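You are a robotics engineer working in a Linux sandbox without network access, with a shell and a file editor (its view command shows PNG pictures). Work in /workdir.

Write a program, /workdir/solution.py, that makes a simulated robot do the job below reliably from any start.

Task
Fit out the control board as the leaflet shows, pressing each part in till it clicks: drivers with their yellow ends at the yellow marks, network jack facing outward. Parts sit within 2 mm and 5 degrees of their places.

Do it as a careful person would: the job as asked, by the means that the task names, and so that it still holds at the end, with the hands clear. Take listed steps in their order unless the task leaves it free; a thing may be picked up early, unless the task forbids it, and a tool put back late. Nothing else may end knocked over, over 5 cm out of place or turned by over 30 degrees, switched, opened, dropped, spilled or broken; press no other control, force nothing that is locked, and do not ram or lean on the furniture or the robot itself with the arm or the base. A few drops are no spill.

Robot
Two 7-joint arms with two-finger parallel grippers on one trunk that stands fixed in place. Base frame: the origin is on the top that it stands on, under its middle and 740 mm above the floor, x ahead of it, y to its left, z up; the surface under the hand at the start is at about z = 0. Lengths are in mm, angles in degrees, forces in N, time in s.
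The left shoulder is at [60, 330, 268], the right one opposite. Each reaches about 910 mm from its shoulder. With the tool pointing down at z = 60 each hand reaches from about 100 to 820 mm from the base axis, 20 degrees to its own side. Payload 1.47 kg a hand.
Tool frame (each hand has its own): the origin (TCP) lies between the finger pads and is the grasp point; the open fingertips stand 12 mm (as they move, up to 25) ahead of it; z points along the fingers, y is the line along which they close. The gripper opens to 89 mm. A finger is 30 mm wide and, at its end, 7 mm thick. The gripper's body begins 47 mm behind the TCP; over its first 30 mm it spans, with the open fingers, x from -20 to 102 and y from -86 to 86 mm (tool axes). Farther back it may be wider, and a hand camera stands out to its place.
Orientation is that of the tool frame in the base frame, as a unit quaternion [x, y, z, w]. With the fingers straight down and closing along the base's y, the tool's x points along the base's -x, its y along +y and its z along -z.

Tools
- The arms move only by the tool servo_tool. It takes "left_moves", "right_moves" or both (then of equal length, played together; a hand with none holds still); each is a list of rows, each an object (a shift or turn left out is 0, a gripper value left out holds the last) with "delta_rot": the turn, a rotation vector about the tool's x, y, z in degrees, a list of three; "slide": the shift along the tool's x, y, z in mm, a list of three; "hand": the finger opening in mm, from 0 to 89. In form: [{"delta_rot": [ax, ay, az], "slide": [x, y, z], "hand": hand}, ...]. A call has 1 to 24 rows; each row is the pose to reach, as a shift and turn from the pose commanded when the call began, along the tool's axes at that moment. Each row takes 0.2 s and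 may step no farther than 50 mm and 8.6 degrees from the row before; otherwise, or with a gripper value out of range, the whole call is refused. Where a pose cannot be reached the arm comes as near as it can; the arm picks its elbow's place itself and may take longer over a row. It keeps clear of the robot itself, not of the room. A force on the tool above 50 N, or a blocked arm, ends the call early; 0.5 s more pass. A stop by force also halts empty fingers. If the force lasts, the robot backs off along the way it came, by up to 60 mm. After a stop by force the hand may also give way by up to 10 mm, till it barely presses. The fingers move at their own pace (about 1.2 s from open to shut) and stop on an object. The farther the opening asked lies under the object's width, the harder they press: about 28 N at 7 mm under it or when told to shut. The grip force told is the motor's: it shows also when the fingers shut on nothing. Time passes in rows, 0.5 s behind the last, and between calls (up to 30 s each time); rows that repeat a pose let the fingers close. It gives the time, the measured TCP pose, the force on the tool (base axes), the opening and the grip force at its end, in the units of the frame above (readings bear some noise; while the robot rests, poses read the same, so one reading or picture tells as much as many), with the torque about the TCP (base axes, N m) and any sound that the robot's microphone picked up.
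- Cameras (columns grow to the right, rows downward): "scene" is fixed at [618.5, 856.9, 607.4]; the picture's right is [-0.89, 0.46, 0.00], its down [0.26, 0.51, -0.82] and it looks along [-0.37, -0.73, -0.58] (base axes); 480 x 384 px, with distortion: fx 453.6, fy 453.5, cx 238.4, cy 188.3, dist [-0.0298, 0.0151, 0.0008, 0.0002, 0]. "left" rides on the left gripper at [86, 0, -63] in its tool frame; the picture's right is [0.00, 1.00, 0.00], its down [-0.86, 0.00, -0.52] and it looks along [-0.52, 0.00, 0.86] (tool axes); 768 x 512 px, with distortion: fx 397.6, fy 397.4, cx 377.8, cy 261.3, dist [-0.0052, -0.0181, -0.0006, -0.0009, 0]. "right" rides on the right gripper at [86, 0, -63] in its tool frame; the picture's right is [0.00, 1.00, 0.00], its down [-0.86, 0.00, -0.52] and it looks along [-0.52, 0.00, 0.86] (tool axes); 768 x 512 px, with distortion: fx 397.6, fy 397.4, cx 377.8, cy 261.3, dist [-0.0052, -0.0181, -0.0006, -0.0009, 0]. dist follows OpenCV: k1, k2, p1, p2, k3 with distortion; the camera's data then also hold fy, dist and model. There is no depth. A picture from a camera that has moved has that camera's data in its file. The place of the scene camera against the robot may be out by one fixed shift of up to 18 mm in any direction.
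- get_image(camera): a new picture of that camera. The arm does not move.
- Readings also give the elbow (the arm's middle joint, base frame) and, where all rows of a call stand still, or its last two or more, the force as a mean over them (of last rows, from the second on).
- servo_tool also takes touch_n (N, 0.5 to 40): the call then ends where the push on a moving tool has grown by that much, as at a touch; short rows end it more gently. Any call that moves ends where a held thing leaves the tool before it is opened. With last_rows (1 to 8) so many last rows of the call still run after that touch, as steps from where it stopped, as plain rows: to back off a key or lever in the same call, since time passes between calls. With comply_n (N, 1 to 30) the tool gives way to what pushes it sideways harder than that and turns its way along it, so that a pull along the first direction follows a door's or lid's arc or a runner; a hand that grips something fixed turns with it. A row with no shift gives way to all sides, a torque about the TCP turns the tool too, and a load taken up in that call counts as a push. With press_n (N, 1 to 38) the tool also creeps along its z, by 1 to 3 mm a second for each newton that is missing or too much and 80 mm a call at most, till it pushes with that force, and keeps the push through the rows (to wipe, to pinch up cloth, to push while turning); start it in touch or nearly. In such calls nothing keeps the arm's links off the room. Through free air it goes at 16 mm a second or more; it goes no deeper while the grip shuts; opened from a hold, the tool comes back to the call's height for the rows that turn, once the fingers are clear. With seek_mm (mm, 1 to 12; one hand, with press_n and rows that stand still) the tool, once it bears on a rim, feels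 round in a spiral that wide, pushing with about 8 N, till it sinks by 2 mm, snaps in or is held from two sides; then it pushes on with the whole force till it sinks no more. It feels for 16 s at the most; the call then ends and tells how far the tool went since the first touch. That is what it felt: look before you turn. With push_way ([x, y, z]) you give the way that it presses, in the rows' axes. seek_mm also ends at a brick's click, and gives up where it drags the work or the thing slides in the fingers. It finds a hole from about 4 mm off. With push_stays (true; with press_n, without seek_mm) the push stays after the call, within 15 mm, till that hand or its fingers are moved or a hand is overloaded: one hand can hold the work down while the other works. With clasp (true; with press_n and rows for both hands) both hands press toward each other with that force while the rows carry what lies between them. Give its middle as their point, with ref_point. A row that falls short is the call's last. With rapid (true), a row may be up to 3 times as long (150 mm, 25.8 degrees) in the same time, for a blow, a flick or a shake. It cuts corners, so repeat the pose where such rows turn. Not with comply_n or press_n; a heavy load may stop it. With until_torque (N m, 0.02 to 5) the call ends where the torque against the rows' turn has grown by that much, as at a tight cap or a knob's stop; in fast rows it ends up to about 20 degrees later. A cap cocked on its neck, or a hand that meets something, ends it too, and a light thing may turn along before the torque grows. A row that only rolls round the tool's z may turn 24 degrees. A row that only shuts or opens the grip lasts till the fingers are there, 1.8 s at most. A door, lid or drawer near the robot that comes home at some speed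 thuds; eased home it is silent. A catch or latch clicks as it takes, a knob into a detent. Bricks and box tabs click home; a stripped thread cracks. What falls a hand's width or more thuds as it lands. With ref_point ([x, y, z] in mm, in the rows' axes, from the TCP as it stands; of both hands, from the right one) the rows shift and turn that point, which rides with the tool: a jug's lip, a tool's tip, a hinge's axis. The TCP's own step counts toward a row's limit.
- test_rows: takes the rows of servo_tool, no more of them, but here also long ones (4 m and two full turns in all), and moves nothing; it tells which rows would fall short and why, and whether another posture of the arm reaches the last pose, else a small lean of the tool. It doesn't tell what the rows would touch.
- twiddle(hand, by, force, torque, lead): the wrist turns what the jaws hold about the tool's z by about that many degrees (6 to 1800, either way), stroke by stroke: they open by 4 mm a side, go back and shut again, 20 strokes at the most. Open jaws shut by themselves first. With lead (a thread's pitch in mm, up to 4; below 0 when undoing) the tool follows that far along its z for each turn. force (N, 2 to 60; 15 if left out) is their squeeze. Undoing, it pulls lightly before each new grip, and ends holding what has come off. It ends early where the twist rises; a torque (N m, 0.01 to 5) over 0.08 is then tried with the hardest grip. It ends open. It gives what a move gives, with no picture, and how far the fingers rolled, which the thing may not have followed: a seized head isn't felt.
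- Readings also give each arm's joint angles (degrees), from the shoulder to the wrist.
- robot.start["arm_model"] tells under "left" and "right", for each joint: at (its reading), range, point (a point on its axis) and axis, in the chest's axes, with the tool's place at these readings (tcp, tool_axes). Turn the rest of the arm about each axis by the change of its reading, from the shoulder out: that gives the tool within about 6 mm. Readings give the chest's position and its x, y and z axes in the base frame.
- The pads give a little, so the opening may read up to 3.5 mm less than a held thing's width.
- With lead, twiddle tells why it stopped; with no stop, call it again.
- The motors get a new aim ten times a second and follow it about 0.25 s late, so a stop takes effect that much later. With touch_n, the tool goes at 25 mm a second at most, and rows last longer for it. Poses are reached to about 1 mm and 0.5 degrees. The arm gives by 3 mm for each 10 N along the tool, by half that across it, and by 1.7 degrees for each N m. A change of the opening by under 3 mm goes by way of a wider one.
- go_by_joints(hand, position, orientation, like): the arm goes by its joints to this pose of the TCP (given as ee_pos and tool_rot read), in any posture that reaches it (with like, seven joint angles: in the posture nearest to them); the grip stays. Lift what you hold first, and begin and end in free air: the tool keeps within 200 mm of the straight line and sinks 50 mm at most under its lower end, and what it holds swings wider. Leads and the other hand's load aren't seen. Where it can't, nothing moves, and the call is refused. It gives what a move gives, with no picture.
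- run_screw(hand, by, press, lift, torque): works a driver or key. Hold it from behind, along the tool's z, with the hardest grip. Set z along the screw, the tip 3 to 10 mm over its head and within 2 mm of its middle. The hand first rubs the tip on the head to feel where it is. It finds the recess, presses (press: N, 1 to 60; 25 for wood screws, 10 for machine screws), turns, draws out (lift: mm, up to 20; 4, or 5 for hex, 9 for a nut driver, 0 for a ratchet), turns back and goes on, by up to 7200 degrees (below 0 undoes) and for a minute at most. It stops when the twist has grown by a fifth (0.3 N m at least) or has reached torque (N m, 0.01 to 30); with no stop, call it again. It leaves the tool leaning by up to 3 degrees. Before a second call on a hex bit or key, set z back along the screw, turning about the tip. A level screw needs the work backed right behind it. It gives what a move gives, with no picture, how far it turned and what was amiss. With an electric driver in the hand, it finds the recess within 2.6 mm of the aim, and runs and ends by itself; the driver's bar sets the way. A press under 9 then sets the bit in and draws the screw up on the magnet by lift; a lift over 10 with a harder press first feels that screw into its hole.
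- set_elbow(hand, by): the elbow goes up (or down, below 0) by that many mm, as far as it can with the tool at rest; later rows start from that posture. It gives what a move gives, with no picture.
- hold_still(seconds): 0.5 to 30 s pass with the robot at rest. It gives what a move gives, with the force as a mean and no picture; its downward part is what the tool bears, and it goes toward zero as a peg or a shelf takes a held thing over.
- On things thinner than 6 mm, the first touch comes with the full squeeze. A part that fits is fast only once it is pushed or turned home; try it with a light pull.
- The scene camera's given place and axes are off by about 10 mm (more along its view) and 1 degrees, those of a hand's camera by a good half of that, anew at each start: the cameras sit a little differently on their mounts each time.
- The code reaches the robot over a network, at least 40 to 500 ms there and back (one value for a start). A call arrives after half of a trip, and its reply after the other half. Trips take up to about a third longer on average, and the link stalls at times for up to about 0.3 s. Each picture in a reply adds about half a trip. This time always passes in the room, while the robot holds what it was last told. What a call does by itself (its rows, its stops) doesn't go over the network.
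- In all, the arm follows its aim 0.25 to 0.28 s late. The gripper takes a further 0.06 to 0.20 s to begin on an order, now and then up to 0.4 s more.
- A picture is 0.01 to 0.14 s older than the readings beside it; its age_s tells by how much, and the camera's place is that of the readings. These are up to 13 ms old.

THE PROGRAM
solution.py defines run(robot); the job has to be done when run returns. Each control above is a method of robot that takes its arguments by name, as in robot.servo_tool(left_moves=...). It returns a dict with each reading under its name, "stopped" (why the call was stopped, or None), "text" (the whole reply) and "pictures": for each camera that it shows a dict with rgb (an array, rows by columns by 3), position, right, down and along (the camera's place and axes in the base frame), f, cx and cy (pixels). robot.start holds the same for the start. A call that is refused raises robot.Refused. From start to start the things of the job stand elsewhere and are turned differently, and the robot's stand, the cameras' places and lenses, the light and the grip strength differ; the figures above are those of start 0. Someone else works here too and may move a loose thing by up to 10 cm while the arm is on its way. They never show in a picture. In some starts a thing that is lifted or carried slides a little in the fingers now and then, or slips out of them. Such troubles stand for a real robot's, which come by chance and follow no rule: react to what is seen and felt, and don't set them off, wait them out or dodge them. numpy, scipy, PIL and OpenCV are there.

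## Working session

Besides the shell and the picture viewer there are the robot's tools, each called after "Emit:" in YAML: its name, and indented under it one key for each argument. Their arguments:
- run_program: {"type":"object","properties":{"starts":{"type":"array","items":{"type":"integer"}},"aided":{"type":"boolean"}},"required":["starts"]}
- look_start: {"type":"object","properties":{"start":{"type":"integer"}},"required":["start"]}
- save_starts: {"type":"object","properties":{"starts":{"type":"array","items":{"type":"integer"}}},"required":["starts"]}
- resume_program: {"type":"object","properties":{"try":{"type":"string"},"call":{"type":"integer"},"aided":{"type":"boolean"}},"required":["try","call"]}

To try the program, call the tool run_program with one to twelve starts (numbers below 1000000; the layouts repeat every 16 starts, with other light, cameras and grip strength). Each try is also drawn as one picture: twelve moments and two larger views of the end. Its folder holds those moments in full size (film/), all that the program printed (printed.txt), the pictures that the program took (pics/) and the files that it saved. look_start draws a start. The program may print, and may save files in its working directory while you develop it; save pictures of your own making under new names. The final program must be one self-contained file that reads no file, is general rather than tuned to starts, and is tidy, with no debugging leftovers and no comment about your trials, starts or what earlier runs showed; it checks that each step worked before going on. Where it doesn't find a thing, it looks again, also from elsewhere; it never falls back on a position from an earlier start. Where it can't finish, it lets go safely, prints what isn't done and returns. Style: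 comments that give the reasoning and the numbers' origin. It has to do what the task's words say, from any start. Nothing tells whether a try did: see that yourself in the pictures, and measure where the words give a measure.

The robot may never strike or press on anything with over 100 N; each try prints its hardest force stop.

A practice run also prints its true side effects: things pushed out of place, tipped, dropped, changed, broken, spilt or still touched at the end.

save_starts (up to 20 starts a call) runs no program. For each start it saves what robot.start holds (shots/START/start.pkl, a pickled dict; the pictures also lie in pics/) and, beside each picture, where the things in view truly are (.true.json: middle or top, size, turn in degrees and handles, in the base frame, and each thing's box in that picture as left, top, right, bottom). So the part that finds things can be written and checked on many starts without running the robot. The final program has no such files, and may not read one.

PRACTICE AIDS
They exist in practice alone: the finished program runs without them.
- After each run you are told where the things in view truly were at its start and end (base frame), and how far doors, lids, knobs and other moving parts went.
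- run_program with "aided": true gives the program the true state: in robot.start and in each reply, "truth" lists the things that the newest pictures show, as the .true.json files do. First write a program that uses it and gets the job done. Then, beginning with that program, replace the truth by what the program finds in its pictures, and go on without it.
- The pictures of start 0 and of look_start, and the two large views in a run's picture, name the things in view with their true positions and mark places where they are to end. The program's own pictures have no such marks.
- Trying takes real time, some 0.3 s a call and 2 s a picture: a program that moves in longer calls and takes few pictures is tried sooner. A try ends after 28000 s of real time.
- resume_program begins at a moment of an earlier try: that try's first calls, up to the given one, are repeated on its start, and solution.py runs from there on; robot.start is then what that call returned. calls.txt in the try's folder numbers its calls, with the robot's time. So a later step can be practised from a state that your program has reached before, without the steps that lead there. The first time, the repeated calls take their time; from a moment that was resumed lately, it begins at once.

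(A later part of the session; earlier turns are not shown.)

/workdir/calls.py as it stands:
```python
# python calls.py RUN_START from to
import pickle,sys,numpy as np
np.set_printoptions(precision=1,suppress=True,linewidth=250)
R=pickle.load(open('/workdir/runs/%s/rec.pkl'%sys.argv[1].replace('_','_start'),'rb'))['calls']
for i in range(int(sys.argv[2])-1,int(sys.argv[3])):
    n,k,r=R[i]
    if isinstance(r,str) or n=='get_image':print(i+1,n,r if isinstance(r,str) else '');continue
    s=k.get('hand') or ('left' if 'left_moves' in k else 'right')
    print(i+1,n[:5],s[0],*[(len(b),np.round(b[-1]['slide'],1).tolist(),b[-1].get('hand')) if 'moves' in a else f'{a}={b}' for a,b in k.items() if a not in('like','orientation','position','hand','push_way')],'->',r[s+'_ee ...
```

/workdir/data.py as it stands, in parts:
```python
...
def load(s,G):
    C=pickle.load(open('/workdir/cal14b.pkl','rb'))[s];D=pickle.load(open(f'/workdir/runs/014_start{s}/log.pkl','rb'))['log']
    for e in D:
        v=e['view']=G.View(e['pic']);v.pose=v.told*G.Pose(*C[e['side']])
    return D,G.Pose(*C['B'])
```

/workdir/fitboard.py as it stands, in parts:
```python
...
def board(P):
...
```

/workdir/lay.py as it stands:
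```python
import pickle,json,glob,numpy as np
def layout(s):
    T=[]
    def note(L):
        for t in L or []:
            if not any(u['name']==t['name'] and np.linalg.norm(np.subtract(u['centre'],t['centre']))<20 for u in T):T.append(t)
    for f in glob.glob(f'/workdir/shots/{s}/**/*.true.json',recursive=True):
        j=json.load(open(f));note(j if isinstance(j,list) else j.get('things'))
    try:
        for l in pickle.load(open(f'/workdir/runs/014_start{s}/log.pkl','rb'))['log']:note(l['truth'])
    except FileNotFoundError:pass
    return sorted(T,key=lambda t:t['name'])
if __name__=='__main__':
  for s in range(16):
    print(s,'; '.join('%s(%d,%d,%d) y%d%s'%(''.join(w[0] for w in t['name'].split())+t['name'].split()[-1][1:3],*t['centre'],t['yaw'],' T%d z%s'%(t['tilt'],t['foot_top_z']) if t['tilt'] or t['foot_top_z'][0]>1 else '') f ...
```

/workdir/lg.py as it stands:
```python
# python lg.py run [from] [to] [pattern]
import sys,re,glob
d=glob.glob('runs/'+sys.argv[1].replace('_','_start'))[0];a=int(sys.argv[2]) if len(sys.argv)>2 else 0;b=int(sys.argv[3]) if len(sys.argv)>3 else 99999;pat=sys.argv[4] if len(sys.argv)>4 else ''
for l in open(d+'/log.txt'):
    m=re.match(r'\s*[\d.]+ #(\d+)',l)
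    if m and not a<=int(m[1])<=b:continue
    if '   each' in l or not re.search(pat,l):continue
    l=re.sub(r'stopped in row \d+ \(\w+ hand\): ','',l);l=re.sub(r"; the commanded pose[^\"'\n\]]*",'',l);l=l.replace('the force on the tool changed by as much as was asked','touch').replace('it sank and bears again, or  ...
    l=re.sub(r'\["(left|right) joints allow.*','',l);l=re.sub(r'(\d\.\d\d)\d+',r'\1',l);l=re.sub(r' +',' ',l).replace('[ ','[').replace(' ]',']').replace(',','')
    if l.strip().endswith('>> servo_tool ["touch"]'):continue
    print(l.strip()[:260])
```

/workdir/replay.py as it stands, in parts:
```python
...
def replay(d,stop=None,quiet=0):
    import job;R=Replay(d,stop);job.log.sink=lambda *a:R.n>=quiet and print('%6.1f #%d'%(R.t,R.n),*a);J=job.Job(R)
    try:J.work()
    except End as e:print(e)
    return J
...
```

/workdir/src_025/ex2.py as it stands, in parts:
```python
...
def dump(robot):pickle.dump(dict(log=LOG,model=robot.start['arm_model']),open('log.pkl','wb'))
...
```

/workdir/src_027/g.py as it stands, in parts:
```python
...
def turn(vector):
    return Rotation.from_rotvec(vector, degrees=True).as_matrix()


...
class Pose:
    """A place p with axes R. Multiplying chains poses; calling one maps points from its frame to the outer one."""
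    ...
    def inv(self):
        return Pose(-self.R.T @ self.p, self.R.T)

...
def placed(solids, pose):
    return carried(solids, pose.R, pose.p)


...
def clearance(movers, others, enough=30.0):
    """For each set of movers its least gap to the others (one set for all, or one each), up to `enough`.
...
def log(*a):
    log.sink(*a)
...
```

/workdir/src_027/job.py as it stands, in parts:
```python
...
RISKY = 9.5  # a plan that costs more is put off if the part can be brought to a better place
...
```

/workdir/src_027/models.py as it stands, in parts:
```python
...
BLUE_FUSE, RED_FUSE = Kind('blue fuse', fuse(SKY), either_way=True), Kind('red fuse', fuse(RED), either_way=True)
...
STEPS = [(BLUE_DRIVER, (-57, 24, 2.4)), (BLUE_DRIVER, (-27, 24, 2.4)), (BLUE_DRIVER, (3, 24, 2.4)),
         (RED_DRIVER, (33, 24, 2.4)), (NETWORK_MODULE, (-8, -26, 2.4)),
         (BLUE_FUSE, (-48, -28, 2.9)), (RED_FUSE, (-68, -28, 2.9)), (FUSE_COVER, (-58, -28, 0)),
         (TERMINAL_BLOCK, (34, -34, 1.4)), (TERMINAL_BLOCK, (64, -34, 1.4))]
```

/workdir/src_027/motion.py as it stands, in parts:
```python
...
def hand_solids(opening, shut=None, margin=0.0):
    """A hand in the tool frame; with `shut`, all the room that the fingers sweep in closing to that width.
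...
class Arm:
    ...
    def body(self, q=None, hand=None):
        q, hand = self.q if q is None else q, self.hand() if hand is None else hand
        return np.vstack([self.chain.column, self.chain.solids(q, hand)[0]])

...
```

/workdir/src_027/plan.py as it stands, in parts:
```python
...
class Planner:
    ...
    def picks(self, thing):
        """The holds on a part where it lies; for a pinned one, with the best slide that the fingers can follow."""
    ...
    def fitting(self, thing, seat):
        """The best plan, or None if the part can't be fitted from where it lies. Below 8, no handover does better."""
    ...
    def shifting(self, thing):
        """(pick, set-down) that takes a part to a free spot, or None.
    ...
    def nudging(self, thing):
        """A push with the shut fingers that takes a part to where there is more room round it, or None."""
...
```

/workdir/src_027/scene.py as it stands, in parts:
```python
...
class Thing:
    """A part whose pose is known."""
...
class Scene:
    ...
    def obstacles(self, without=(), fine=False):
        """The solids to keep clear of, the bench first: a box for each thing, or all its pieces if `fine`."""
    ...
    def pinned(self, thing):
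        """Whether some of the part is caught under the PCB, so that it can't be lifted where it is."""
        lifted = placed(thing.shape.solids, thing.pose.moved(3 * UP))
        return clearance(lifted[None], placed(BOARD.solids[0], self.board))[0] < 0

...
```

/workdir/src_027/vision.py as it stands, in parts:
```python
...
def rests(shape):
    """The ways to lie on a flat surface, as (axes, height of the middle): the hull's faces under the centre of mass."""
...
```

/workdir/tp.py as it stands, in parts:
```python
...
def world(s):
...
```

View /workdir/runs/027_start50/film.png

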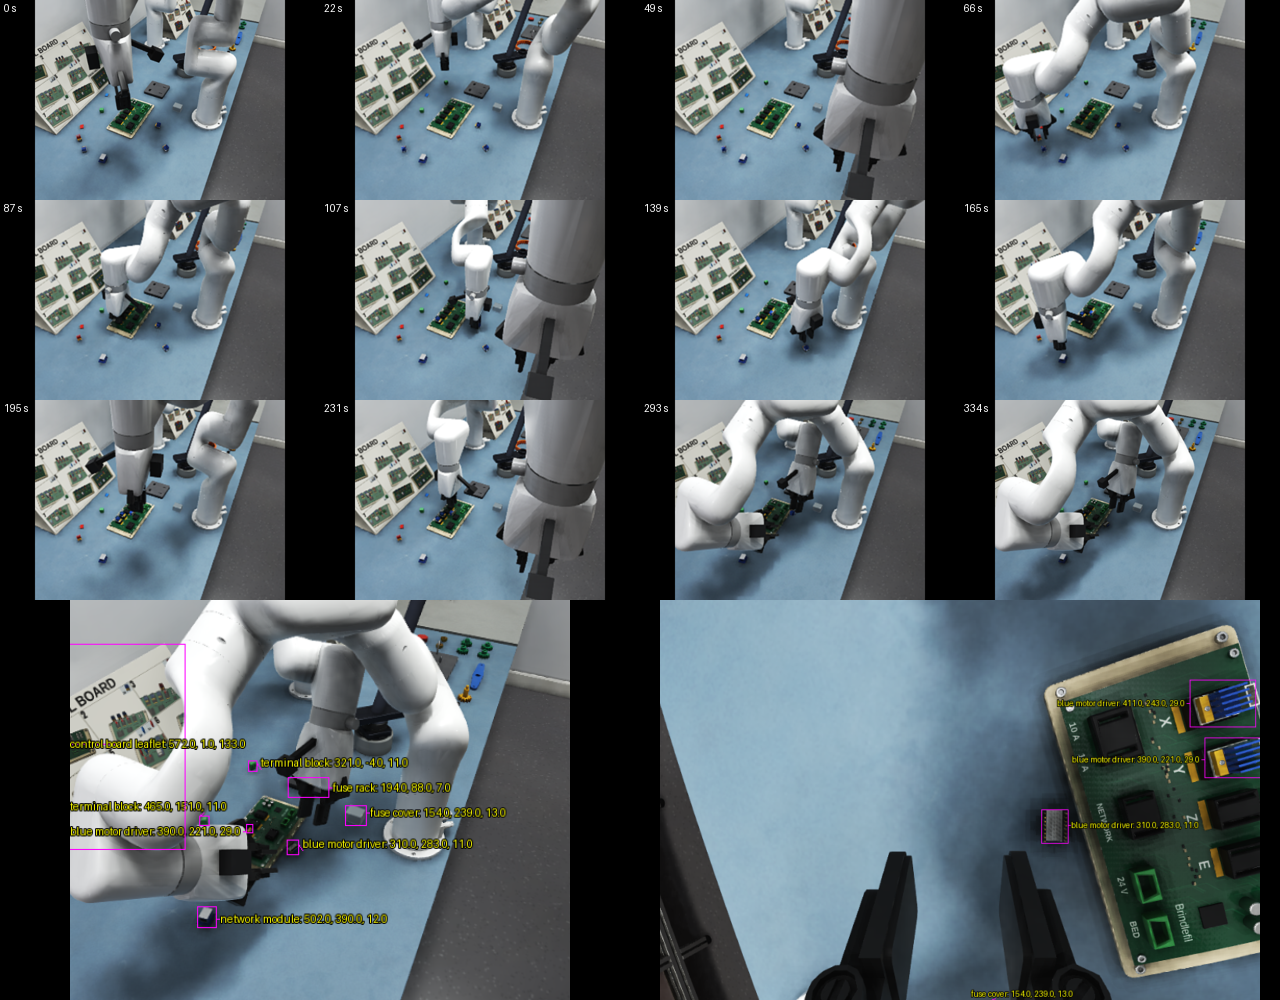

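```bash
cd /workdir; python lg.py 027_50 118 154; python calls.py 027_50 140 152 | cut -c1-330; echo; python lg.py 027_57 145 165; cat replay.py tp.py | head -70
```

```text
208.1 #120 survey 83 4
214.9 #124 survey 79 0
214.9 #124 survey 607 177
222.9 #130 identify [352.87 214.33 25.41] blue driver [364.9 205.1 24.5] [-51.1 86.9 176.7] score 322 area 709 support 0.48
222.9 #130 plan blue driver None
222.9 #130 shift blue driver r c1.9 w20.4 a26 b5.4 lev4.6 sp5 tilt0 tcp[-27.2 0. 22.1] q[62. 41. 0. 88. 0. 51. -70.] r c0.0 w20.4 a26 b5.4 lev4.6 sp5 tilt0 tcp[-27.2 0. 22.1] q[61. 2. 0. 154. -0. 25. 1.]
230.9 #133 confirm blue driver [0.34 0.07 -0.13 -1.08 -0.78 1.91] off 0.32 score 72 area 312 support 0.52
230.9 #133 TROUBLE the blue driver is no longer where it was
230.9 #133 ===== blue driver (3 24 2.4)
235.4 #137 identify [353.25 215.22 25.36] blue driver [338.8 226.1 23.8] [141.3 87.1 -172.8] score 641 area 662 support 0.73
235.4 #137 plan blue driver (7.0 'r c1.8 w20.4 a20 b4.8 lev5.4 sp5 tilt0 tcp[-27.2 0. -4.7] q[64. 41. 0. 87. 0. 52. 109.] ' 'l c2.8 w14.0 a88 b8.7 lev0.3 sp3 tilt0 tcp[0. -10.2 37.7] q[22. -7. 0. 158. 0. 29. 157.] ')
247.2 #139 confirm blue driver [0. -0.26 0.1 -0.08 -1.21 0.51] off 0.19 score 407 area 312 support 0.66
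252.6 #142 closed right 20.6 20.4 [0.18 -0. -0.14] [0.3 0.6 0.4]
257.1 #146 refit [-0.12 -0.17 -0.01 0.06 -0.21 -0.05] 535 417 0.52
257.1 #147 refused [372.3 351.2 134.8] [-61.9 9.8 112.7] [-47. 31. 91. 12. 9. 22. -69.]
259.8 #149 refused [372.3 351.2 134.8] [-61.9 9.8 112.7] [-24. 15. 46. 6. 4. 11. -34.]
263.6 #150 >> servo_tool ['left hand out of reach approached as far as the arm can: row 13 (row 13: the arm would meet the other arm; short by 8.0 mm and 2.0 degrees)']
263.6 #150 TROUBLE the left hand did not arrive: it fell short
263.6 #150 ===== blue driver (3 24 2.4)
264.4 #151 >> servo_tool ['left hand out of reach approached as far as the arm can: row 1 (row 1: the arm would meet the other arm; short by 27.0 mm and 0.0 degrees)']
266.9 #153 >> servo_tool ['right hand out of reach approached as far as the arm can: row 1 (row 1: the arm would meet the other arm; short by 11.0 mm and 0.0 degrees)']
266.9 #153 TROUBLE the right arm finds no clear way
266.9 #153 ===== blue driver (3 24 2.4)
268.2 #154 >> servo_tool ['left hand out of reach approached as far as the arm can: row 1 (row 1: the arm would meet the other arm; short by 22.0 mm and 0.0 degrees)']
140 servo r (2, [-0.0, -0.0, 31.0], 30.4) -> [337.1, 228.8, 75.5] F [0.3, -0.4, -0.1] 30.1 [ 64  39   0  87   0  54 109] 
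141 servo r (4, [0.0, -0.0, 24.0], None) touch_n=8 -> [336.9, 228.7, 51.4] F [-0.2, -0.5, 0.3] 30.1 [ 64  41   0  88   0  51 109] 
142 servo r (2, [0.0, 0.0, 0.0], 12.399999999999999) -> [336.9, 228.7, 51.6] F [0.3, 0.6, 0.4] 20.6 [ 64  41   0  88   0  51 109] 
143 servo r (4, [0.0, 0.1, -12.0], None) touch_n=14 -> [336.4, 228.2, 63.2] F [0.4, 0.2, 0.1] 20.6 [ 64  40   0  87   0  53 109] 
144 servo r (2, [0.0, 0.2, -33.0], None) -> [336.4, 228.1, 96.7] F [0.1, -1.4, -0.1] 20.6 [ 64  37   0  86   0  57 109] 
145 go_by r -> [278.1, 314.7, 124.5] F [-0.4, -1.2, -0.1] 20.6 [ 72  33   0  98 -27  26  69] 
146 get_image 
147 go_by_joints it found no way there; nothing moved
148 go_by l -> [416.8, 534.5, 250.9] F [-0.3, -0.3, 0.5] 20.3 [ 11  18 -46  96   7 101 -37] 
149 go_by_joints it found no way there; nothing moved
150 servo l (21, [20.0, 152.3, 159.0], None) -> [401.1, 426.8, 165.9] F [0.6, -0.4, -0.4] 20.3 [ 21  36 -49  98  19 111 -69] 
151 servo l (2, [0.0, 0.0, -55.0], None) -> [401.0, 427.0, 165.9] F [-0.6, -1.2, 1.1] 20.3 [ 21  36 -49  98  19 111 -69] 
152 hold_ r seconds=1 -> [278.3, 314.6, 124.3] F [-0.5, -0.4, -0.5] 20.6 [ 72  33   0  98 -27  26  69] 

297.8 #145 confirm network module [0.19 0.29 -0.55 -0.91 -0.65 0.17] off 0.40 score 469 area 630 support 0.56
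297.8 #145 ===== blue fuse (-48 -28 2.9)
297.8 #145 plan blue fuse (6.0 'l c2.2 w4.7 a58 b4.7 lev3.4 sp5 tilt1 tcp[0. 12.3 39.3] q[20. 4. 0. 147. 1. 30. 117.] [15. -7. 0.]' 'l c3.8 w4.7 a58 b4.7 lev3.4 sp5 tilt0 tcp[0. 12.3 39.3] q[9. -12. 0. 162. -0. 30. -35.] ')
303.8 #147 confirm blue fuse [0.12 0.37 -0.09 -0.95 0.05 -0.8] off 0.54 score 78 area 99 support 0.57
320.1 #157 closed left 5.2 4.7 [0.12 0. -1.12] [-0.2 -0.1 0.6]
322.8 #158 >> servo_tool ['the held thing left the tool']
326.0 #160 TROUBLE the left hand did not arrive: the held thing left the tool
326.0 #160 ===== blue fuse (-48 -28 2.9)
331.6 #164 identify [440.5 209.83 9.37] blue fuse [427.9 199. 1.8] [-155.9 -88.1 0.] score 389 area 584 support 0.83
331.6 #164 plan blue fuse None
331.6 #164 TROUBLE the blue fuse cannot be taken hold of
331.6 #164 ===== blue fuse (-48 -28 2.9)
331.6 #164 plan blue fuse None
331.6 #164 TROUBLE the blue fuse cannot be taken hold of
331.6 #164 ===== blue fuse (-48 -28 2.9)
331.6 #164 plan blue fuse None
331.6 #164 TROUBLE the blue fuse cannot be taken hold of
331.6 #164 ===== blue fuse (-48 -28 2.9)
331.6 #164 plan blue fuse None
331.6 #164 TROUBLE the blue fuse cannot be taken hold of
331.6 #164 ===== blue fuse (-48 -28 2.9)
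331.6 #164 plan blue fuse None
331.6 #164 TROUBLE the blue fuse cannot be taken hold of
331.6 #164 ===== blue fuse (-48 -28 2.9)
331.6 #164 plan blue fuse None
331.6 #164 TROUBLE the blue fuse cannot be taken hold of
331.6 #164 ===== blue fuse (-48 -28 2.9)
331.6 #164 plan blue fuse None
331.6 #164 TROUBLE the blue fuse cannot be taken hold of
331.6 #164 ===== blue fuse (-48 -28 2.9)
331.6 #164 plan blue fuse None
331.6 #164 TROUBLE the blue fuse cannot be taken hold of
331.6 #164 ===== blue fuse (-48 -28 2.9)
331.6 #164 plan blue fuse None
331.6 #164 TROUBLE the blue fuse cannot be taken hold of
331.6 #164 ===== blue fuse (-48 -28 2.9)
331.6 #164 plan blue fuse None
331.6 #164 TROUBLE the blue fuse cannot be taken hold of
331.6 #164 ===== blue fuse (-48 -28 2.9)
331.6 #164 plan blue fuse None
331.6 #164 TROUBLE the blue fuse cannot be taken hold of
331.6 #164 ===== blue fuse (-48 -28 2.9)
331.6 #164 plan blue fuse None
331.6 #164 TROUBLE the blue fuse cannot be taken hold of
331.6 #164 ===== blue fuse (-48 -28 2.9)
331.6 #164 plan blue fuse None
331.6 #164 TROUBLE the blue fuse cannot be taken hold of
364.3 #165 END cpu 64 mem 244
# python replay.py runs/018_start0 : feeds the recorded replies to the present code in src
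import sys;sys.path[:0]=['/workdir/src','/workdir']
from dev import *
class End(BaseException):pass
class Replay:
    class Refused(Exception):pass
    def __init__(s,d,stop=None):
        s.d=d;import glob;s.files=sorted(glob.glob(d+'/pics/*.png'),key=lambda f:int(f.split('/')[-1].split('_')[0]))[3:];s.k=0;s.truth=None;R=pickle.load(open(d+'/rec.pkl','rb'));s.calls=R['calls'];s.n=0;s.t=0;s.start=s.fill(R['start'],0);s.stop=stop or len(s.calls)
    def fill(s,r,n):
        r=dict(r);P={}
        for k,v in r['pictures'].items():
            if n:f=s.files[s.k];s.k+=1;assert k in f
            else:f=f'{s.d}/pics/000_{k}.png'
            P[k]=dict(v,rgb=cv2.imread(f)[...,::-1].copy());s.file=f
        r['pictures']=P;return r
    def __getattr__(s,name):
        def call(**k):
            if s.n>=s.stop:raise End('end')
            m,kk,r=s.calls[s.n]
            if m!=name or set(k)!=set(kk):raise End(f'diverged at {s.n}: {name} {list(k)} for {m} {list(kk)}')
            s.n+=1
            if isinstance(r,str):raise s.Refused(r)
            s.t=r.get('time',s.t);s.truth=r.get('truth') if name=='get_image' else s.truth;return s.fill(r,s.n)
        return call
def replay(d,stop=None,quiet=0):
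    import job;R=Replay(d,stop);job.log.sink=lambda *a:R.n>=quiet and print('%6.1f #%d'%(R.t,R.n),*a);J=job.Job(R)
    try:J.work()
    except End as e:print(e)
    return J
if __name__=='__main__':replay(sys.argv[1],quiet=int(sys.argv[2]) if len(sys.argv)>2 else 0)
# offline planner test on true layouts
import sys;sys.path[:0]=['/workdir/src','/workdir']
from dev import *
from job import *
from lay import layout
LAB=pickle.load(open('/workdir/lab.pkl','rb'))
NM={'blue motor driver':BLUE_DRIVER,'red motor driver':RED_DRIVER,'blue fuse':BLUE_FUSE,'red fuse':RED_FUSE,'network module':NETWORK_MODULE,'terminal block':TERMINAL_BLOCK,'fuse cover':FUSE_COVER}
def world(s):
    class R:start=pickle.load(open(f'/workdir/shots/{s}/start.pkl','rb'))
    J=Job(R);sc=J.scene;T=layout(s)
    sc.board=Pose([282.7,148.7,15.6] if s in(5,7,11,13) else [353.5,219.5,15.6],turn([0,0,-135]))
    for t in T:
        P=Pose([*t['centre'][:2],0],turn([0,0,t['yaw']]))
        if 'leaflet' in t['name']:sc.sheet=P*LEANING
        elif 'rack' in t['name']:sc.rack=P
        elif t['name'] in NM:
            k=NM[t['name']];L=[Pose(p,R_) for n,p,R_,ids,q in LAB.get(s,[]) if n==t['name'] and apart(Pose(p,R_)(k.shape.middle),np.array(t['centre']))<8]
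            if t['tilt']>10:
                P=L[-1] if L else Pose([*t['centre'][:2],laid(k.shape,turn([0,90,0]))[1]],P.R@laid(k.shape,turn([0,90,0]))[0])*Pose(-k.shape.middle)
            else:P.p[2]=max(t['foot_top_z'][0],0)
            sc.things.append(Thing(k,P))
    for a in J.arms:a.q=a.parking
    return J
if __name__=='__main__':
  for s in eval(sys.argv[1]):
    J=world(s);sc=J.scene;print('== start',s)
    for k,place in STEPS:
        T=[t for t in sc.loose() if t.kind is k]
        if not T:continue
        seat=sc.board*Pose(place);t0=time.time();msg=[];log.sink=lambda *a:msg.append(a)
        p=J.planner.fitting(T[0],seat)
        if not p:J.planner.shifting(T[0])
        if len(sys.argv)>2 or not p or msg[0][2][0]>(5.5):print(T[0].middle.round(),'%.1fs'%(time.time()-t0),*[str(m).replace('  ',' ').replace('. ',' ').replace("'",'') for m in msg],p and p[1].arm is not p[2].arm and [np.degrees(q).round().astype(int) for q in next(J.planner.meetings(p[1],p[2],T[0]))[1:]])
        T[0].pose=seat;T[0].seated=True
```

```bash
cd /workdir; python lg.py 027_50 50 121 | grep -v -E "refit|entry|pressed" | cut -c1-220; grep -n "slip\|slid\|left the tool" runs/027_start50/calls.txt | head; ls runs/027_start57/pics | tail -4; python calls.py 027_57 146 160 | cut -c1-200; for s in 48 49 51 52 53 54 55 56 58 59; do echo "== $s"; python lg.py 027_$s 0 999 "TROUBLE|refused|no meeting|reach|shift|nudge|drag" | cut -c1-170; done
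```

```text
89.4 #52 confirm blue driver [0.43 -0.5 0.51 -0.12 -0.07 0.49] off 0.82 score 333 area 219 support 0.85
89.4 #52 ===== blue driver (-27 24 2.4)
95.5 #56 identify [262.98 308.93 9.] blue driver [268.6 306.4 -0.1] [53.1 0. -0.] score 880 area 780 support 0.75
95.5 #56 plan blue driver (3.5 'r c0.9 w14.0 a131 b10.2 lev0.0 sp5 tilt0 tcp[0. -8.7 35.9] q[71. 52. 0. 72. -0. 56. 108.] ' 'r c2.4 w14.0 a131 b10.2 lev0.0 sp3 tilt0 tcp[0. -8.7 35.9] q[60. 45. 0. 80. -0. 54. -75.] ')
103.9 #59 confirm blue driver [0.19 -0.06 -0.26 -0.83 -1.29 -0.14] off 0.17 score 363 area 222 support 0.91
108.7 #62 closed right 13.9 14.0 [0.52 0. 0.24] [0.3 0.5 -0.1]
115.5 #65 >> go_by_joints ['stopped (right hand): the held thing left the tool']
115.5 #65 TROUBLE the right hand did not arrive: stopped (right hand): the held thing left the tool
115.5 #65 ===== blue driver (-27 24 2.4)
122.1 #71 identify [355.57 216.15 26.89] blue driver [365.2 206.4 23.7] [-54.5 86.8 171.8] score 169 area 644 support 0.48
133.3 #76 identify [277.01 417.34 9.] blue driver [278.7 417. -0.] [14.4 0. 0.] score 786 area 680 support 0.62
133.3 #76 plan blue driver (3.4 'l c0.7 w14.0 a170 b10.5 lev1.8 sp5 tilt0 tcp[0. 0. 35.9] q[-22. -21. 0. 176. 0. 25. -97.] ' 'l c2.8 w14.0 a170 b10.5 lev1.8 sp3 tilt0 tcp[0. 0. 35.9] q[18. -3. 0. 154. 0. 29. 153.] ')
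138.9 #78 confirm blue driver [-0.2 0.07 -0.06 -0.7 -0.15 0.09] off 0.25 score 328 area 271 support 0.89
144.7 #82 closed left 13.9 14.0 [0.62 -0. 0.25] [-1. 0.1 -0.1]
160.1 #91 >> servo_tool ['the left tool went since the first touch: [0.6 -0.3 -0.7]' 'heard: snap' 'sank']
162.3 #94 confirm blue driver [-0.15 -0.01 0.5 0.01 -0.29 -0.25] off 0.22 score 313 area 271 support 0.70
162.3 #94 ===== blue driver (3 24 2.4)
168.9 #98 identify [501.13 392.97 9.16] network module [501.4 389.5 0.1] [-35.1 0. -0.] score 1334 area 1234 support 0.85
176.4 #102 identify [427.38 46.51 9.1] blue fuse [415.1 52.7 1.8] [150.9 -88.1 0.] score 447 area 602 support 0.71
176.4 #102 survey 415 140
182.7 #104 survey 274 113
188.6 #106 survey 159 36
191.7 #108 survey 130 34
194.7 #110 survey 97 10
196.8 #112 survey 90 5
199.1 #114 survey 87 4
203.2 #117 survey 85 4
208.1 #120 survey 83 4
195_left.json
195_left.png
198_left.json
198_left.png
146 go_by l -> [417.5, 197.4, 103.6] F [-0.7, 0.4, 0.3] 25.1 [ 16  -5   4 145   1  40 117] 
147 get_image 
148 servo l (2, [-0.0, 0.0, 31.0], 14.7) -> [416.1, 197.9, 72.3] F [0.3, -0.2, 0.4] 14.5 [ 16   0   4 146   1  34 117] 
149 servo l (2, [-0.4, 0.5, 0.1], 14.7) -> [416.9, 197.1, 72.3] F [-0.3, 0.1, -0.5] 14.5 [ 16   0   4 147   0  34 118] 
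150 servo l (2, [0.2, 0.1, 0.1], 14.7) -> [417.0, 197.3, 72.2] F [-0.5, 0.9, 0.2] 14.5 [ 16   0   4 146   1  34 117] 
151 servo l (4, [0.0, 0.0, 24.0], None) touch_n=8 -> [417.1, 197.2, 47.8] F [-0.6, -0.2, 1.0] 14.5 [ 16   4   4 147   0  30 117] 
152 servo l (2, [0.1, -0.2, -0.2], None) touch_n=8 -> [417.2, 197.4, 47.9] F [-0.4, 0.0, 0.1] 14.5 [ 16   4   4 147   0  30 118] 
153 servo l (2, [-0.0, -0.3, -0.1], None) touch_n=8 -> [417.2, 197.4, 47.9] F [0.2, -0.4, -0.1] 14.5 [ 16   4   4 147   0  30 118] 
154 servo l (2, [-0.0, -0.3, -0.1], None) touch_n=8 -> [417.2, 197.4, 47.9] F [0.3, -0.4, -0.6] 14.5 [ 16   4   4 147   0  30 118] 
155 servo l (2, [-0.0, -0.3, -0.1], None) touch_n=8 -> [416.0, 197.3, 47.9] F [-0.6, 0.3, 0.6] 14.5 [ 16   4   4 147   1  30 117] 
156 servo l (2, [-0.0, 0.5, -0.1], None) touch_n=8 -> [417.1, 197.5, 49.2] F [0.3, -1.1, 0.0] 14.5 [ 16   4   4 147   1  30 117] 
157 servo l (2, [0.0, 0.0, 0.0], 0.0) -> [416.7, 197.3, 49.0] F [-0.2, -0.1, 0.6] 5.2 [ 16   4   4 147   0  30 118] 
158 servo l (9, [-8.6, 13.5, -0.1], None) touch_n=14 -> [430.7, 190.2, 50.5] F [1.1, -0.7, 1.1] 0.1 [ 16   6   4 144   0  30 118] ft hand): the held thing left the tool; the comman
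159 servo l (2, [0.0, 0.0, 0.0], 14.7) -> [430.0, 190.7, 49.3] F [-0.2, -0.6, 1.1] 15.0 [ 16   6   4 144   0  30 118] 
160 servo l (2, [-0.0, -0.0, -55.0], None) -> [430.1, 191.9, 104.7] F [0.2, 0.5, 0.3] 15.0 [ 16  -2   4 142   1  40 117] 
== 48
360.8 #221 refused [384.8 284.5 101.1] [135. 0. 180.] [22. -59. -2. 67. -41. -53. 198.]
== 49
263.1 #168 shift blue fuse r c1.7 w19.0 a47 b3.7 lev0.3 sp5 tilt0 tcp[23.3 0. 21.3] q[53. 38. 0. 99. -0. 44. -67.] r c0.0 w19.0 a47 b3.7 lev0.3 sp5 tilt0 tcp[23.3 0. 21.3
== 51
335.4 #196 refused [-10.4 135. 79.] [-172.6 -38.6 176.6] [35. 34. -5. -39. 46. 23. -256.]
== 52
271.7 #164 nudge blue fuse r c-1.3 w0.0 a0 b0.0 lev0.0 sp0 tilt35 tcp[-27.8 -14.6 20.7] q[80. 27. 0. 117. 12. 70. 13.] [33. 57. -0.]
318.6 #189 no meeting [109.37 -13.42 0. 167.7 -46.46 65.77 157.81] [62.58 32.34 0. 97.46 27.93 79.13 -51.77]
379.0 #224 shift red fuse l c4.2 w19.0 a15 b2.5 lev0.8 sp5 tilt45 tcp[26.9 0. 9.5] q[63. -7. 0. 172. -35. 57. 167.] l c1.5 w19.0 a15 b2.5 lev0.8 sp5 tilt45 tcp[26.9 0. 9.
397.3 #237 refused [121. 70.2 74.8] [150. -45. -180.] [-5. 31. -1. -35. 50. 6. -324.]
397.3 #238 refused [147.2 194. 74.4] [-66.8 41.1 -179.1] [-2. 16. -1. -17. 25. 3. -162.]
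403.5 #241 refused [121. 70.2 74.8] [150. -45. -180.] [-2. 15. -1. -17. 25. 3. -162.]
639.0 #384 refused [274.3 188.2 97.9] [44.9 -0. 180.] [45. -73. -1. 74. -43. -46. 225.]
== 53
69.0 #42 drag blue fuse l c4.0 w4.7 a17 b3.3 lev7.7 sp3 tilt7 tcp[0. -18.6 39.6] q[50. -21. 0. 171. 5. 36. -161.] [-20. 17. 0.] [-6.91 5.8 0.]
294.8 #182 TROUBLE the blue fuse slipped out
316.4 #196 shift blue fuse r c1.7 w19.0 a45 b3.9 lev0.1 sp5 tilt0 tcp[-23.3 0. 21.3] q[72. 40. 0. 94. -0. 45. -52.] r c0.0 w19.0 a45 b3.9 lev0.1 sp5 tilt0 tcp[-23.3 0. 21
439.2 #275 refused [308. 219.4 103.9] [135. -15.1 -180.] [6. 12. 0. -12. -19. 3. 312.]
523.2 #328 no meeting [79.82 19.43 0. 119.68 39.09 65.38 133.43] [138.81 3.41 0. 146.29 -23.47 78.21 -95.97]
525.4 #330 no meeting [66.49 26.07 0. 114.35 40.77 78.93 133.11] [127.55 -22.19 0. 167.42 -37.26 63.9 -102.13]
525.4 #330 no meeting [67.27 35.08 0. 85.83 6.51 91.13 148.29] [114.75 -3.8 0. 168.04 -58.54 76.56 -71.96]
532.2 #335 TROUBLE the terminal block leaves no room for the other hand
== 54
32.6 #17 TROUBLE the board is not to be seen
323.8 #166 TROUBLE something has changed next to the network module
392.2 #200 TROUBLE something has changed next to the blue fuse
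435.9 #214 TROUBLE the blue fuse is no longer where it was
489.7 #244 shift red fuse l c1.9 w19.0 a45 b3.9 lev0.1 sp5 tilt0 tcp[-23.3 0. 21.3] q[1. -12. 0. 171. 0. 21. -16.] l c0.0 w19.0 a45 b3.9 lev0.1 sp5 tilt0 tcp[-23.3 0. 21.
643.3 #330 TROUBLE something has changed next to the fuse cover
== 55
62.3 #36 drag red fuse r c4.0 w4.7 a32 b2.5 lev0.5 sp5 tilt7 tcp[0. 6. 42.8] q[65. 28. 0. 108. -1. 50. -7.] [64. 77. 0.] [52.47 62.53 0.]
225.6 #131 TROUBLE the fingers missed the red driver
== 56
380.3 #254 refused [384.5 284.8 101.] [135. -0. 180.] [-2. 8. -4. -25. -49. -23. -193.]
== 58
353.3 #182 shift blue fuse r c1.8 w19.0 a49 b6.2 lev0.2 sp5 tilt0 tcp[22.2 0. 8.5] q[57. 25. 0. 120. -0. 34. -60.] r c0.0 w19.0 a49 b6.2 lev0.2 sp5 tilt0 tcp[22.2 0. 8.5]
522.2 #269 refused [384.2 284.7 97.6] [134.9 0. -180.] [32. -58. -3. 66. -34. -58. 294.]
== 59
191.9 #124 TROUBLE the red driver slipped out
355.4 #234 shift red fuse l c3.1 w19.0 a20 b2.7 lev0.8 sp5 tilt25 tcp[27.5 0. 15.] q[125. -19. 0. 175. -30. 44. 151.] l c1.2 w19.0 a20 b2.7 lev0.8 sp5 tilt25 tcp[27.5 0. 
381.2 #253 refused [126.5 40. 315.1] [180. -25. -180.] [-64. 14. -7. -42. 37. 24. -260.]
381.2 #254 refused [35.1 102.4 200.6] [-85.4 15. -178.5] [-32. 7. -3. -21. 19. 12. -130.]
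```

```bash
cd /workdir; cat > d57.py <<'E'
import sys;sys.path[:0]=['/workdir/src','/workdir']
from replay import *
J=replay('runs/027_start57',164,999)
for a in J.arms:a.robot=None
J.robot=J.lookout.robot=None
pickle.dump(J,open('v/j57.pkl','wb'))
E
sed -i 's/^for a in J.arms.*/sc=J.scene;print([(t.kind.name,t.pose,sc.board.inv()*t.pose) for t in sc.loose()],[h.middle for h in sc.hints],sc.board,sc.sheet)/; /^J.robot=J/d; /^pickle.dump/d' d57.py; time python d57.py; python - <<'E'
import cv2
a=cv2.imread('/workdir/runs/027_start57/pics/195_left.png');b=cv2.imread('/workdir/runs/027_start57/pics/198_left.png')
import numpy as np
cv2.imwrite('/workdir/v/a.png',np.hstack([a,b]))
E
```

```text
[('red fuse', [441.4 127.    1.8] [-171.3  -88.1    0. ], [  2.7 127.6 -13.8] [-36.2 -88.1   0. ]), ('blue fuse', [427.9 199.    1.8] [-155.9  -88.1    0. ], [-38.6  67.1 -13.8] [-20.8 -88.1   0. ])] [array([73.48, -5.25, 11.02]), array([196.39, 267.49,  10.39]), array([398.03,  95.93,  14.68])] [353.1 219.2  15.6] [-135.1   -0.     0. ] [517.9  90.    5.4] [-136.    -0.   -29.6]
real	0m54.123s
user	0m53.667s
sys	0m0.227s
```

View /workdir/v/a.png

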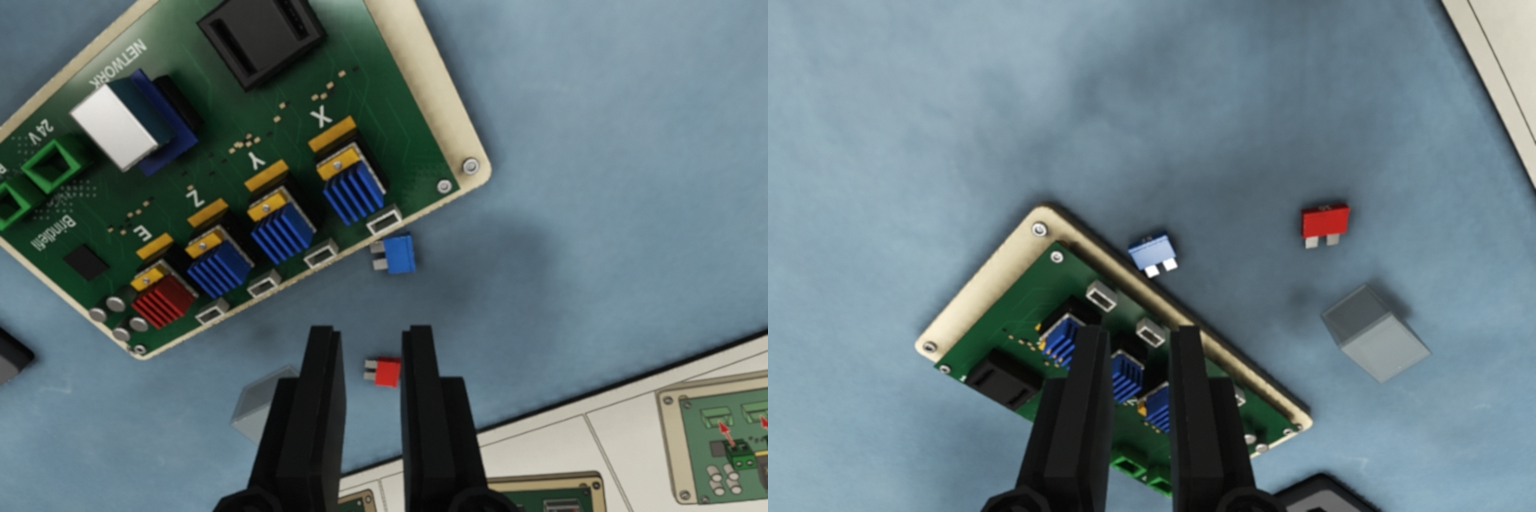

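```bash
cd /workdir; cat > mc.py <<'E'
# Monte Carlo: a part dropped near or on the board at its own step
from tp import *
def setup(step,s=9,sheet=None):
    J=world(s);sc=J.scene;sc.things=[]
    if sheet:sc.sheet=sheet
    for k,place in STEPS[:step]:
        t=Thing(k,sc.board*Pose(place));t.seated=True;sc.things.append(t)
    return J
def drop(J,kind,rng):
    sc=J.scene;sh=kind.shape;fine=sc.obstacles(fine=True)
    while True:
        R,h=rests(sh)[rng.integers(len(rests(sh)))]
        if abs(R[2]).max()<0.8:continue
        if kind in(BLUE_FUSE,RED_FUSE) and abs(R[2,0])<.9:continue
        xy=rng.uniform((-130,-85),(130,85));lvl=15.6 if (abs(xy)<(84,48)).all() else 7.2 if (abs(xy)<(98,54)).all() else 0
        p=sc.board([*xy,0]);p[2]=lvl+h+0.05
        P=Pose(p,turn([0,0,rng.uniform(0,360)])@R)*Pose(-sh.middle)
        if clearance(placed(sh.solids,P)[None],fine,1.0)[0]>0:return P
def decide(J,t,seat):
    sc=J.scene
    if clearance(placed(t.shape.bulk,seat)[None],placed(t.shape.bulk,t.pose))[0]<-99:return 'x'
    p=J.planner.fitting(t,seat)
    if p and p.cost<=RISKY:return 'plan'
    s=J.planner.shifting(t)
    if s:return 'shift'
    if p:return 'risky'
    return 'nudge' if J.planner.nudging(t) else 'NONE'
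if __name__=='__main__':
    log.sink=lambda *a:0
    for step in eval(sys.argv[1]):
        C=Counter();t0=time.time()
        for n in range(int(sys.argv[2])):
            rng=np.random.default_rng(step*1000+n);J=setup(step,[9,5,10,3][n%4]);k,place=STEPS[step]
            t=Thing(k,drop(J,k,rng));J.scene.things.append(t);r=decide(J,t,J.scene.board*Pose(place));C[r]+=1
            if r=='NONE':b=J.scene.board.inv()*t.pose;print('  ',step,n,k.name,b(k.shape.middle).round(),'up',b.R[2].round(1),'z',b.R[:,2].round(1),flush=True)
        print(step,k.name,dict(C),'%.0fs'%(time.time()-t0),flush=True)
E
cat > d57.py <<'E'
from mc import *
J=setup(5,9);sc=J.scene;sc.board=Pose([353.1,219.2,15.6],turn([0,0,-135.1]))
E=lambda p,e:Pose(p,Rotation.from_euler('ZYX',e,degrees=True).as_matrix())
sc.sheet=E([517.9,90,5.4],[-136,0,-29.6])
t=Thing(BLUE_FUSE,E([427.9,199,1.8],[-155.9,-88.1,0]));sc.things+=[t,Thing(RED_FUSE,E([441.4,127,1.8],[-171.3,-88.1,0]))]
print(sc.board.inv()(t.middle),len(J.planner.picks(t)),sc.pinned(t))
old=J.planner.reached_by_any
def r(h,th):print(len(h),[(x.way.round(),round(x.cost,1)) for x in h]);return old(h,th)
J.planner.reached_by_any=r
print(J.planner.nudging(t))
E
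python d57.py; (timeout 560 python mc.py "[5,6,7,8]" 40 > o1.txt & timeout 560 python mc.py "[2,3,4,9]" 40 > o2.txt; wait); cat o1.txt o2.txt
```

```text
[-47.6   70.48 -13.49] 0 False
3 [(array([84., 83.,  0.]), -2.2), (array([84., 83., -0.]), -1.8), (array([84., 83., -0.]), -1.5)]
None
   5 0 blue fuse [-38.  52.  -6.] up [1. 0. 0.] z [ 0.8 -0.6  0. ]
   5 3 blue fuse [-32. -48.   2.] up [1. 0. 0.] z [-1.  -0.3  0. ]
   5 4 blue fuse [-113.  -19.  -13.] up [1. 0. 0.] z [-0.  1.  0.]
   5 6 blue fuse [-14.  -1.   2.] up [-1.  0.  0.] z [ 0.4 -0.9  0. ]
   5 8 blue fuse [-88.  23.  -6.] up [-1.  0.  0.] z [-0.5  0.9  0. ]
   5 13 blue fuse [-55. -49.  -6.] up [-1.  0.  0.] z [ 0.2 -1.   0. ]
   5 16 blue fuse [ 79. -72. -13.] up [-1.  0.  0.] z [-0.6  0.8  0. ]
   5 17 blue fuse [85. 13. -6.] up [1. 0. 0.] z [-1.  -0.1  0. ]
   5 18 blue fuse [-40. -50.  -6.] up [-1.  0.  0.] z [-0.9 -0.5  0. ]
   5 20 blue fuse [96. -8. -6.] up [1. 0. 0.] z [-0.6  0.8  0. ]
   5 21 blue fuse [90. 23. -6.] up [-1.  0.  0.] z [0.7 0.7 0. ]
   5 22 blue fuse [-33. -29.   2.] up [1. 0. 0.] z [0. 1. 0.]
   5 28 blue fuse [93. 18. -6.] up [-1.  0.  0.] z [-0.9 -0.4  0. ]
   5 30 blue fuse [-38.  -4.   2.] up [1. 0. 0.] z [-1.  -0.1  0. ]
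   5 35 blue fuse [ 18. -20.   2.] up [1. 0. 0.] z [ 0.5 -0.8  0. ]
5 blue fuse {'NONE': 15, 'nudge': 12, 'plan': 7, 'shift': 6} 61s
   6 1 red fuse [ 41. -50.  -6.] up [-1.  0.  0.] z [-1.   0.2  0. ]
   6 2 red fuse [97. -8. -6.] up [1. 0. 0.] z [-0.8 -0.6  0. ]
   6 11 red fuse [ 18. -14.   2.] up [-1.  0.  0.] z [-0.9  0.4  0. ]
   6 20 red fuse [-95. -69. -13.] up [-1.  0.  0.] z [-1.   0.1  0. ]
   6 25 red fuse [-86.   8.  -6.] up [-1.  0.  0.] z [-0.5  0.9  0. ]
   6 26 red fuse [87.  3. -6.] up [1. 0. 0.] z [ 0.1 -1.   0. ]
   6 27 red fuse [-16. -49.  -6.] up [-1.  0.  0.] z [-1.  -0.2  0. ]
   6 28 red fuse [-59. -72. -13.] up [-1.  0.  0.] z [1.  0.2 0. ]
   6 31 red fuse [95. 29. -6.] up [1. 0. 0.] z [1.  0.2 0. ]
   6 37 red fuse [-10. -72. -13.] up [1. 0. 0.] z [ 0.7 -0.7  0. ]
   6 39 red fuse [-52. -73. -13.] up [1. 0. 0.] z [ 0.9 -0.5  0. ]
6 red fuse {'shift': 11, 'NONE': 11, 'plan': 10, 'nudge': 8} 54s
7 fuse cover {'plan': 39, 'shift': 1} 341s
2 blue driver {'plan': 36, 'shift': 4} 255s
3 red driver {'plan': 36, 'shift': 4} 210s/workdir/src/plan.py:245: UserWarning: Optimal rotation is not uniquely or poorly defined for the given sets of vectors.
  level = Rotation.align_vectors([-UP, toward], [a + b, a - b])[0].as_matrix()
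/workdir/src/plan.py:245: UserWarning: Optimal rotation is not uniquely or poorly defined for the given sets of vectors.
  level = Rotation.align_vectors([-UP, toward], [a + b, a - b])[0].as_matrix()
```

```bash
cd /workdir; cat > d50.py <<'E'
from tp import *
import glob,re
J=world(2);L,R=J.arms
# every posture at which the robot reported meeting the other arm, and the least gaps that it accepted
rows=[]
for d in sorted(glob.glob('runs/02[0-9]_start*')):
    try:C=pickle.load(open(d+'/rec.pkl','rb'))
    except Exception:continue
    for i,(n,k,r) in enumerate(C['calls']):
        if isinstance(r,dict) and 'left_joint angles' in r:
            a,b=(arm.body(np.radians(r[arm.side+'_joint angles']),hand_solids(20)) for arm in J.arms)
            if clearance(a[None,:8],b,70)[0]>=70 and clearance(b[None,:8],a,70)[0]>=70:continue
            G=np.array([clearance(a[:,None],b[j:j+1],200) for j in range(len(b))]).T
            G[8:,8:]=200;i1,j1=np.unravel_index(G.argmin(),G.shape)
            rows.append((G.min(),d[5:],i+1,i1,j1,'MEET' if 'meet the other' in r['text'] else ''))
rows.sort();seen=set()
for r in rows:
    key=(r[1],round(r[0]/4),r[3],r[4],r[5])
    if key not in seen and (r[0]<40 or r[5]):seen.add(key);print('%.0f'%r[0],*r[1:])
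E
python d50.py | head -70; head -5 runs/027_start57/calls.txt | cut -c1-200; tail -3 runs/027_start57/calls.txt | cut -c1-200;  sed -n 145,152p runs/027_start50/calls.txt | cut -c1-160
```

```text
-16 027_start50 154 3 7 MEET
-16 027_start50 155 3 7 
-8 027_start50 150 3 7 MEET
-8 027_start50 152 3 7 
9 026_start34 295 3 16 
11 020_start10 366 2 7 
11 020_start10 374 2 7 MEET
11 025_start20 195 2 6 
11 025_start20 196 2 7 
12 025_start20 296 2 16 
12 025_start21 148 2 17 
12 026_start42 431 2 17 
12 027_start54 12 7 6 
12 027_start58 316 3 16 
13 026_start35 376 2 16 
13 026_start42 433 3 16 
13 027_start58 314 2 17 
14 020_start10 362 0 16 
14 020_start10 375 2 7 
15 025_start20 189 2 7 
15 025_start20 281 2 16 
17 020_start2 286 2 6 
17 026_start43 205 2 16 
18 020_start2 278 3 16 
18 020_start2 284 0 17 
18 026_start35 378 2 18 
19 020_start2 282 3 7 
19 020_start2 287 2 6 
19 025_start20 191 2 7 
20 020_start2 285 0 17 
20 025_start20 262 2 16 
20 025_start20 287 2 6 
21 020_start11 225 6 10 
21 027_start59 262 7 8 
22 020_start2 280 2 16 
22 025_start20 441 2 16 
22 026_start36 110 2 16 
23 025_start21 164 3 16 
23 026_start43 231 7 8 
23 027_start58 321 1 8 
24 020_start11 230 6 8 
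24 025_start16 27 2 16 
24 025_start21 162 0 16 
24 025_start25 333 5 8 
24 026_start37 352 3 7 
24 026_start42 438 1 8 
24 026_start45 170 2 6 
24 026_start45 306 16 2 
25 025_start20 264 2 6 
25 027_start53 187 2 17 
26 025_start28 208 2 16 
26 026_start42 336 2 16 
26 027_start52 116 2 16 
27 020_start1 221 2 16 
27 025_start20 273 2 17 
27 025_start20 283 2 16 
27 025_start21 155 0 16 
27 025_start28 212 2 16 
27 026_start36 108 2 16 
27 027_start51 215 2 16 
27 027_start56 268 0 18 
27 027_start59 258 7 8 
28 025_start21 152 3 16 
28 026_start35 262 2 6 
28 026_start36 365 2 6 
28 026_start42 324 2 16 
28 026_start43 227 7 8 
28 027_start55 216 7 14 
29 020_start11 316 2 18 
29 025_start20 194 2 7 
1 1.2 s servo_tool
2 2.9 s servo_tool
3 4.7 s servo_tool
4 8.6 s go_by_joints
5 11.0 s go_by_joints
163 331.6 s go_by_joints
164 332.0 s get_image
165 364.3 s go_by_joints
145 257.1 s go_by_joints
146 257.2 s get_image
147 259.8 s go_by_joints
148 263.6 s servo_tool
149 264.4 s servo_tool
150 265.9 s hold_still
151 266.9 s servo_tool
152 268.2 s servo_tool
```

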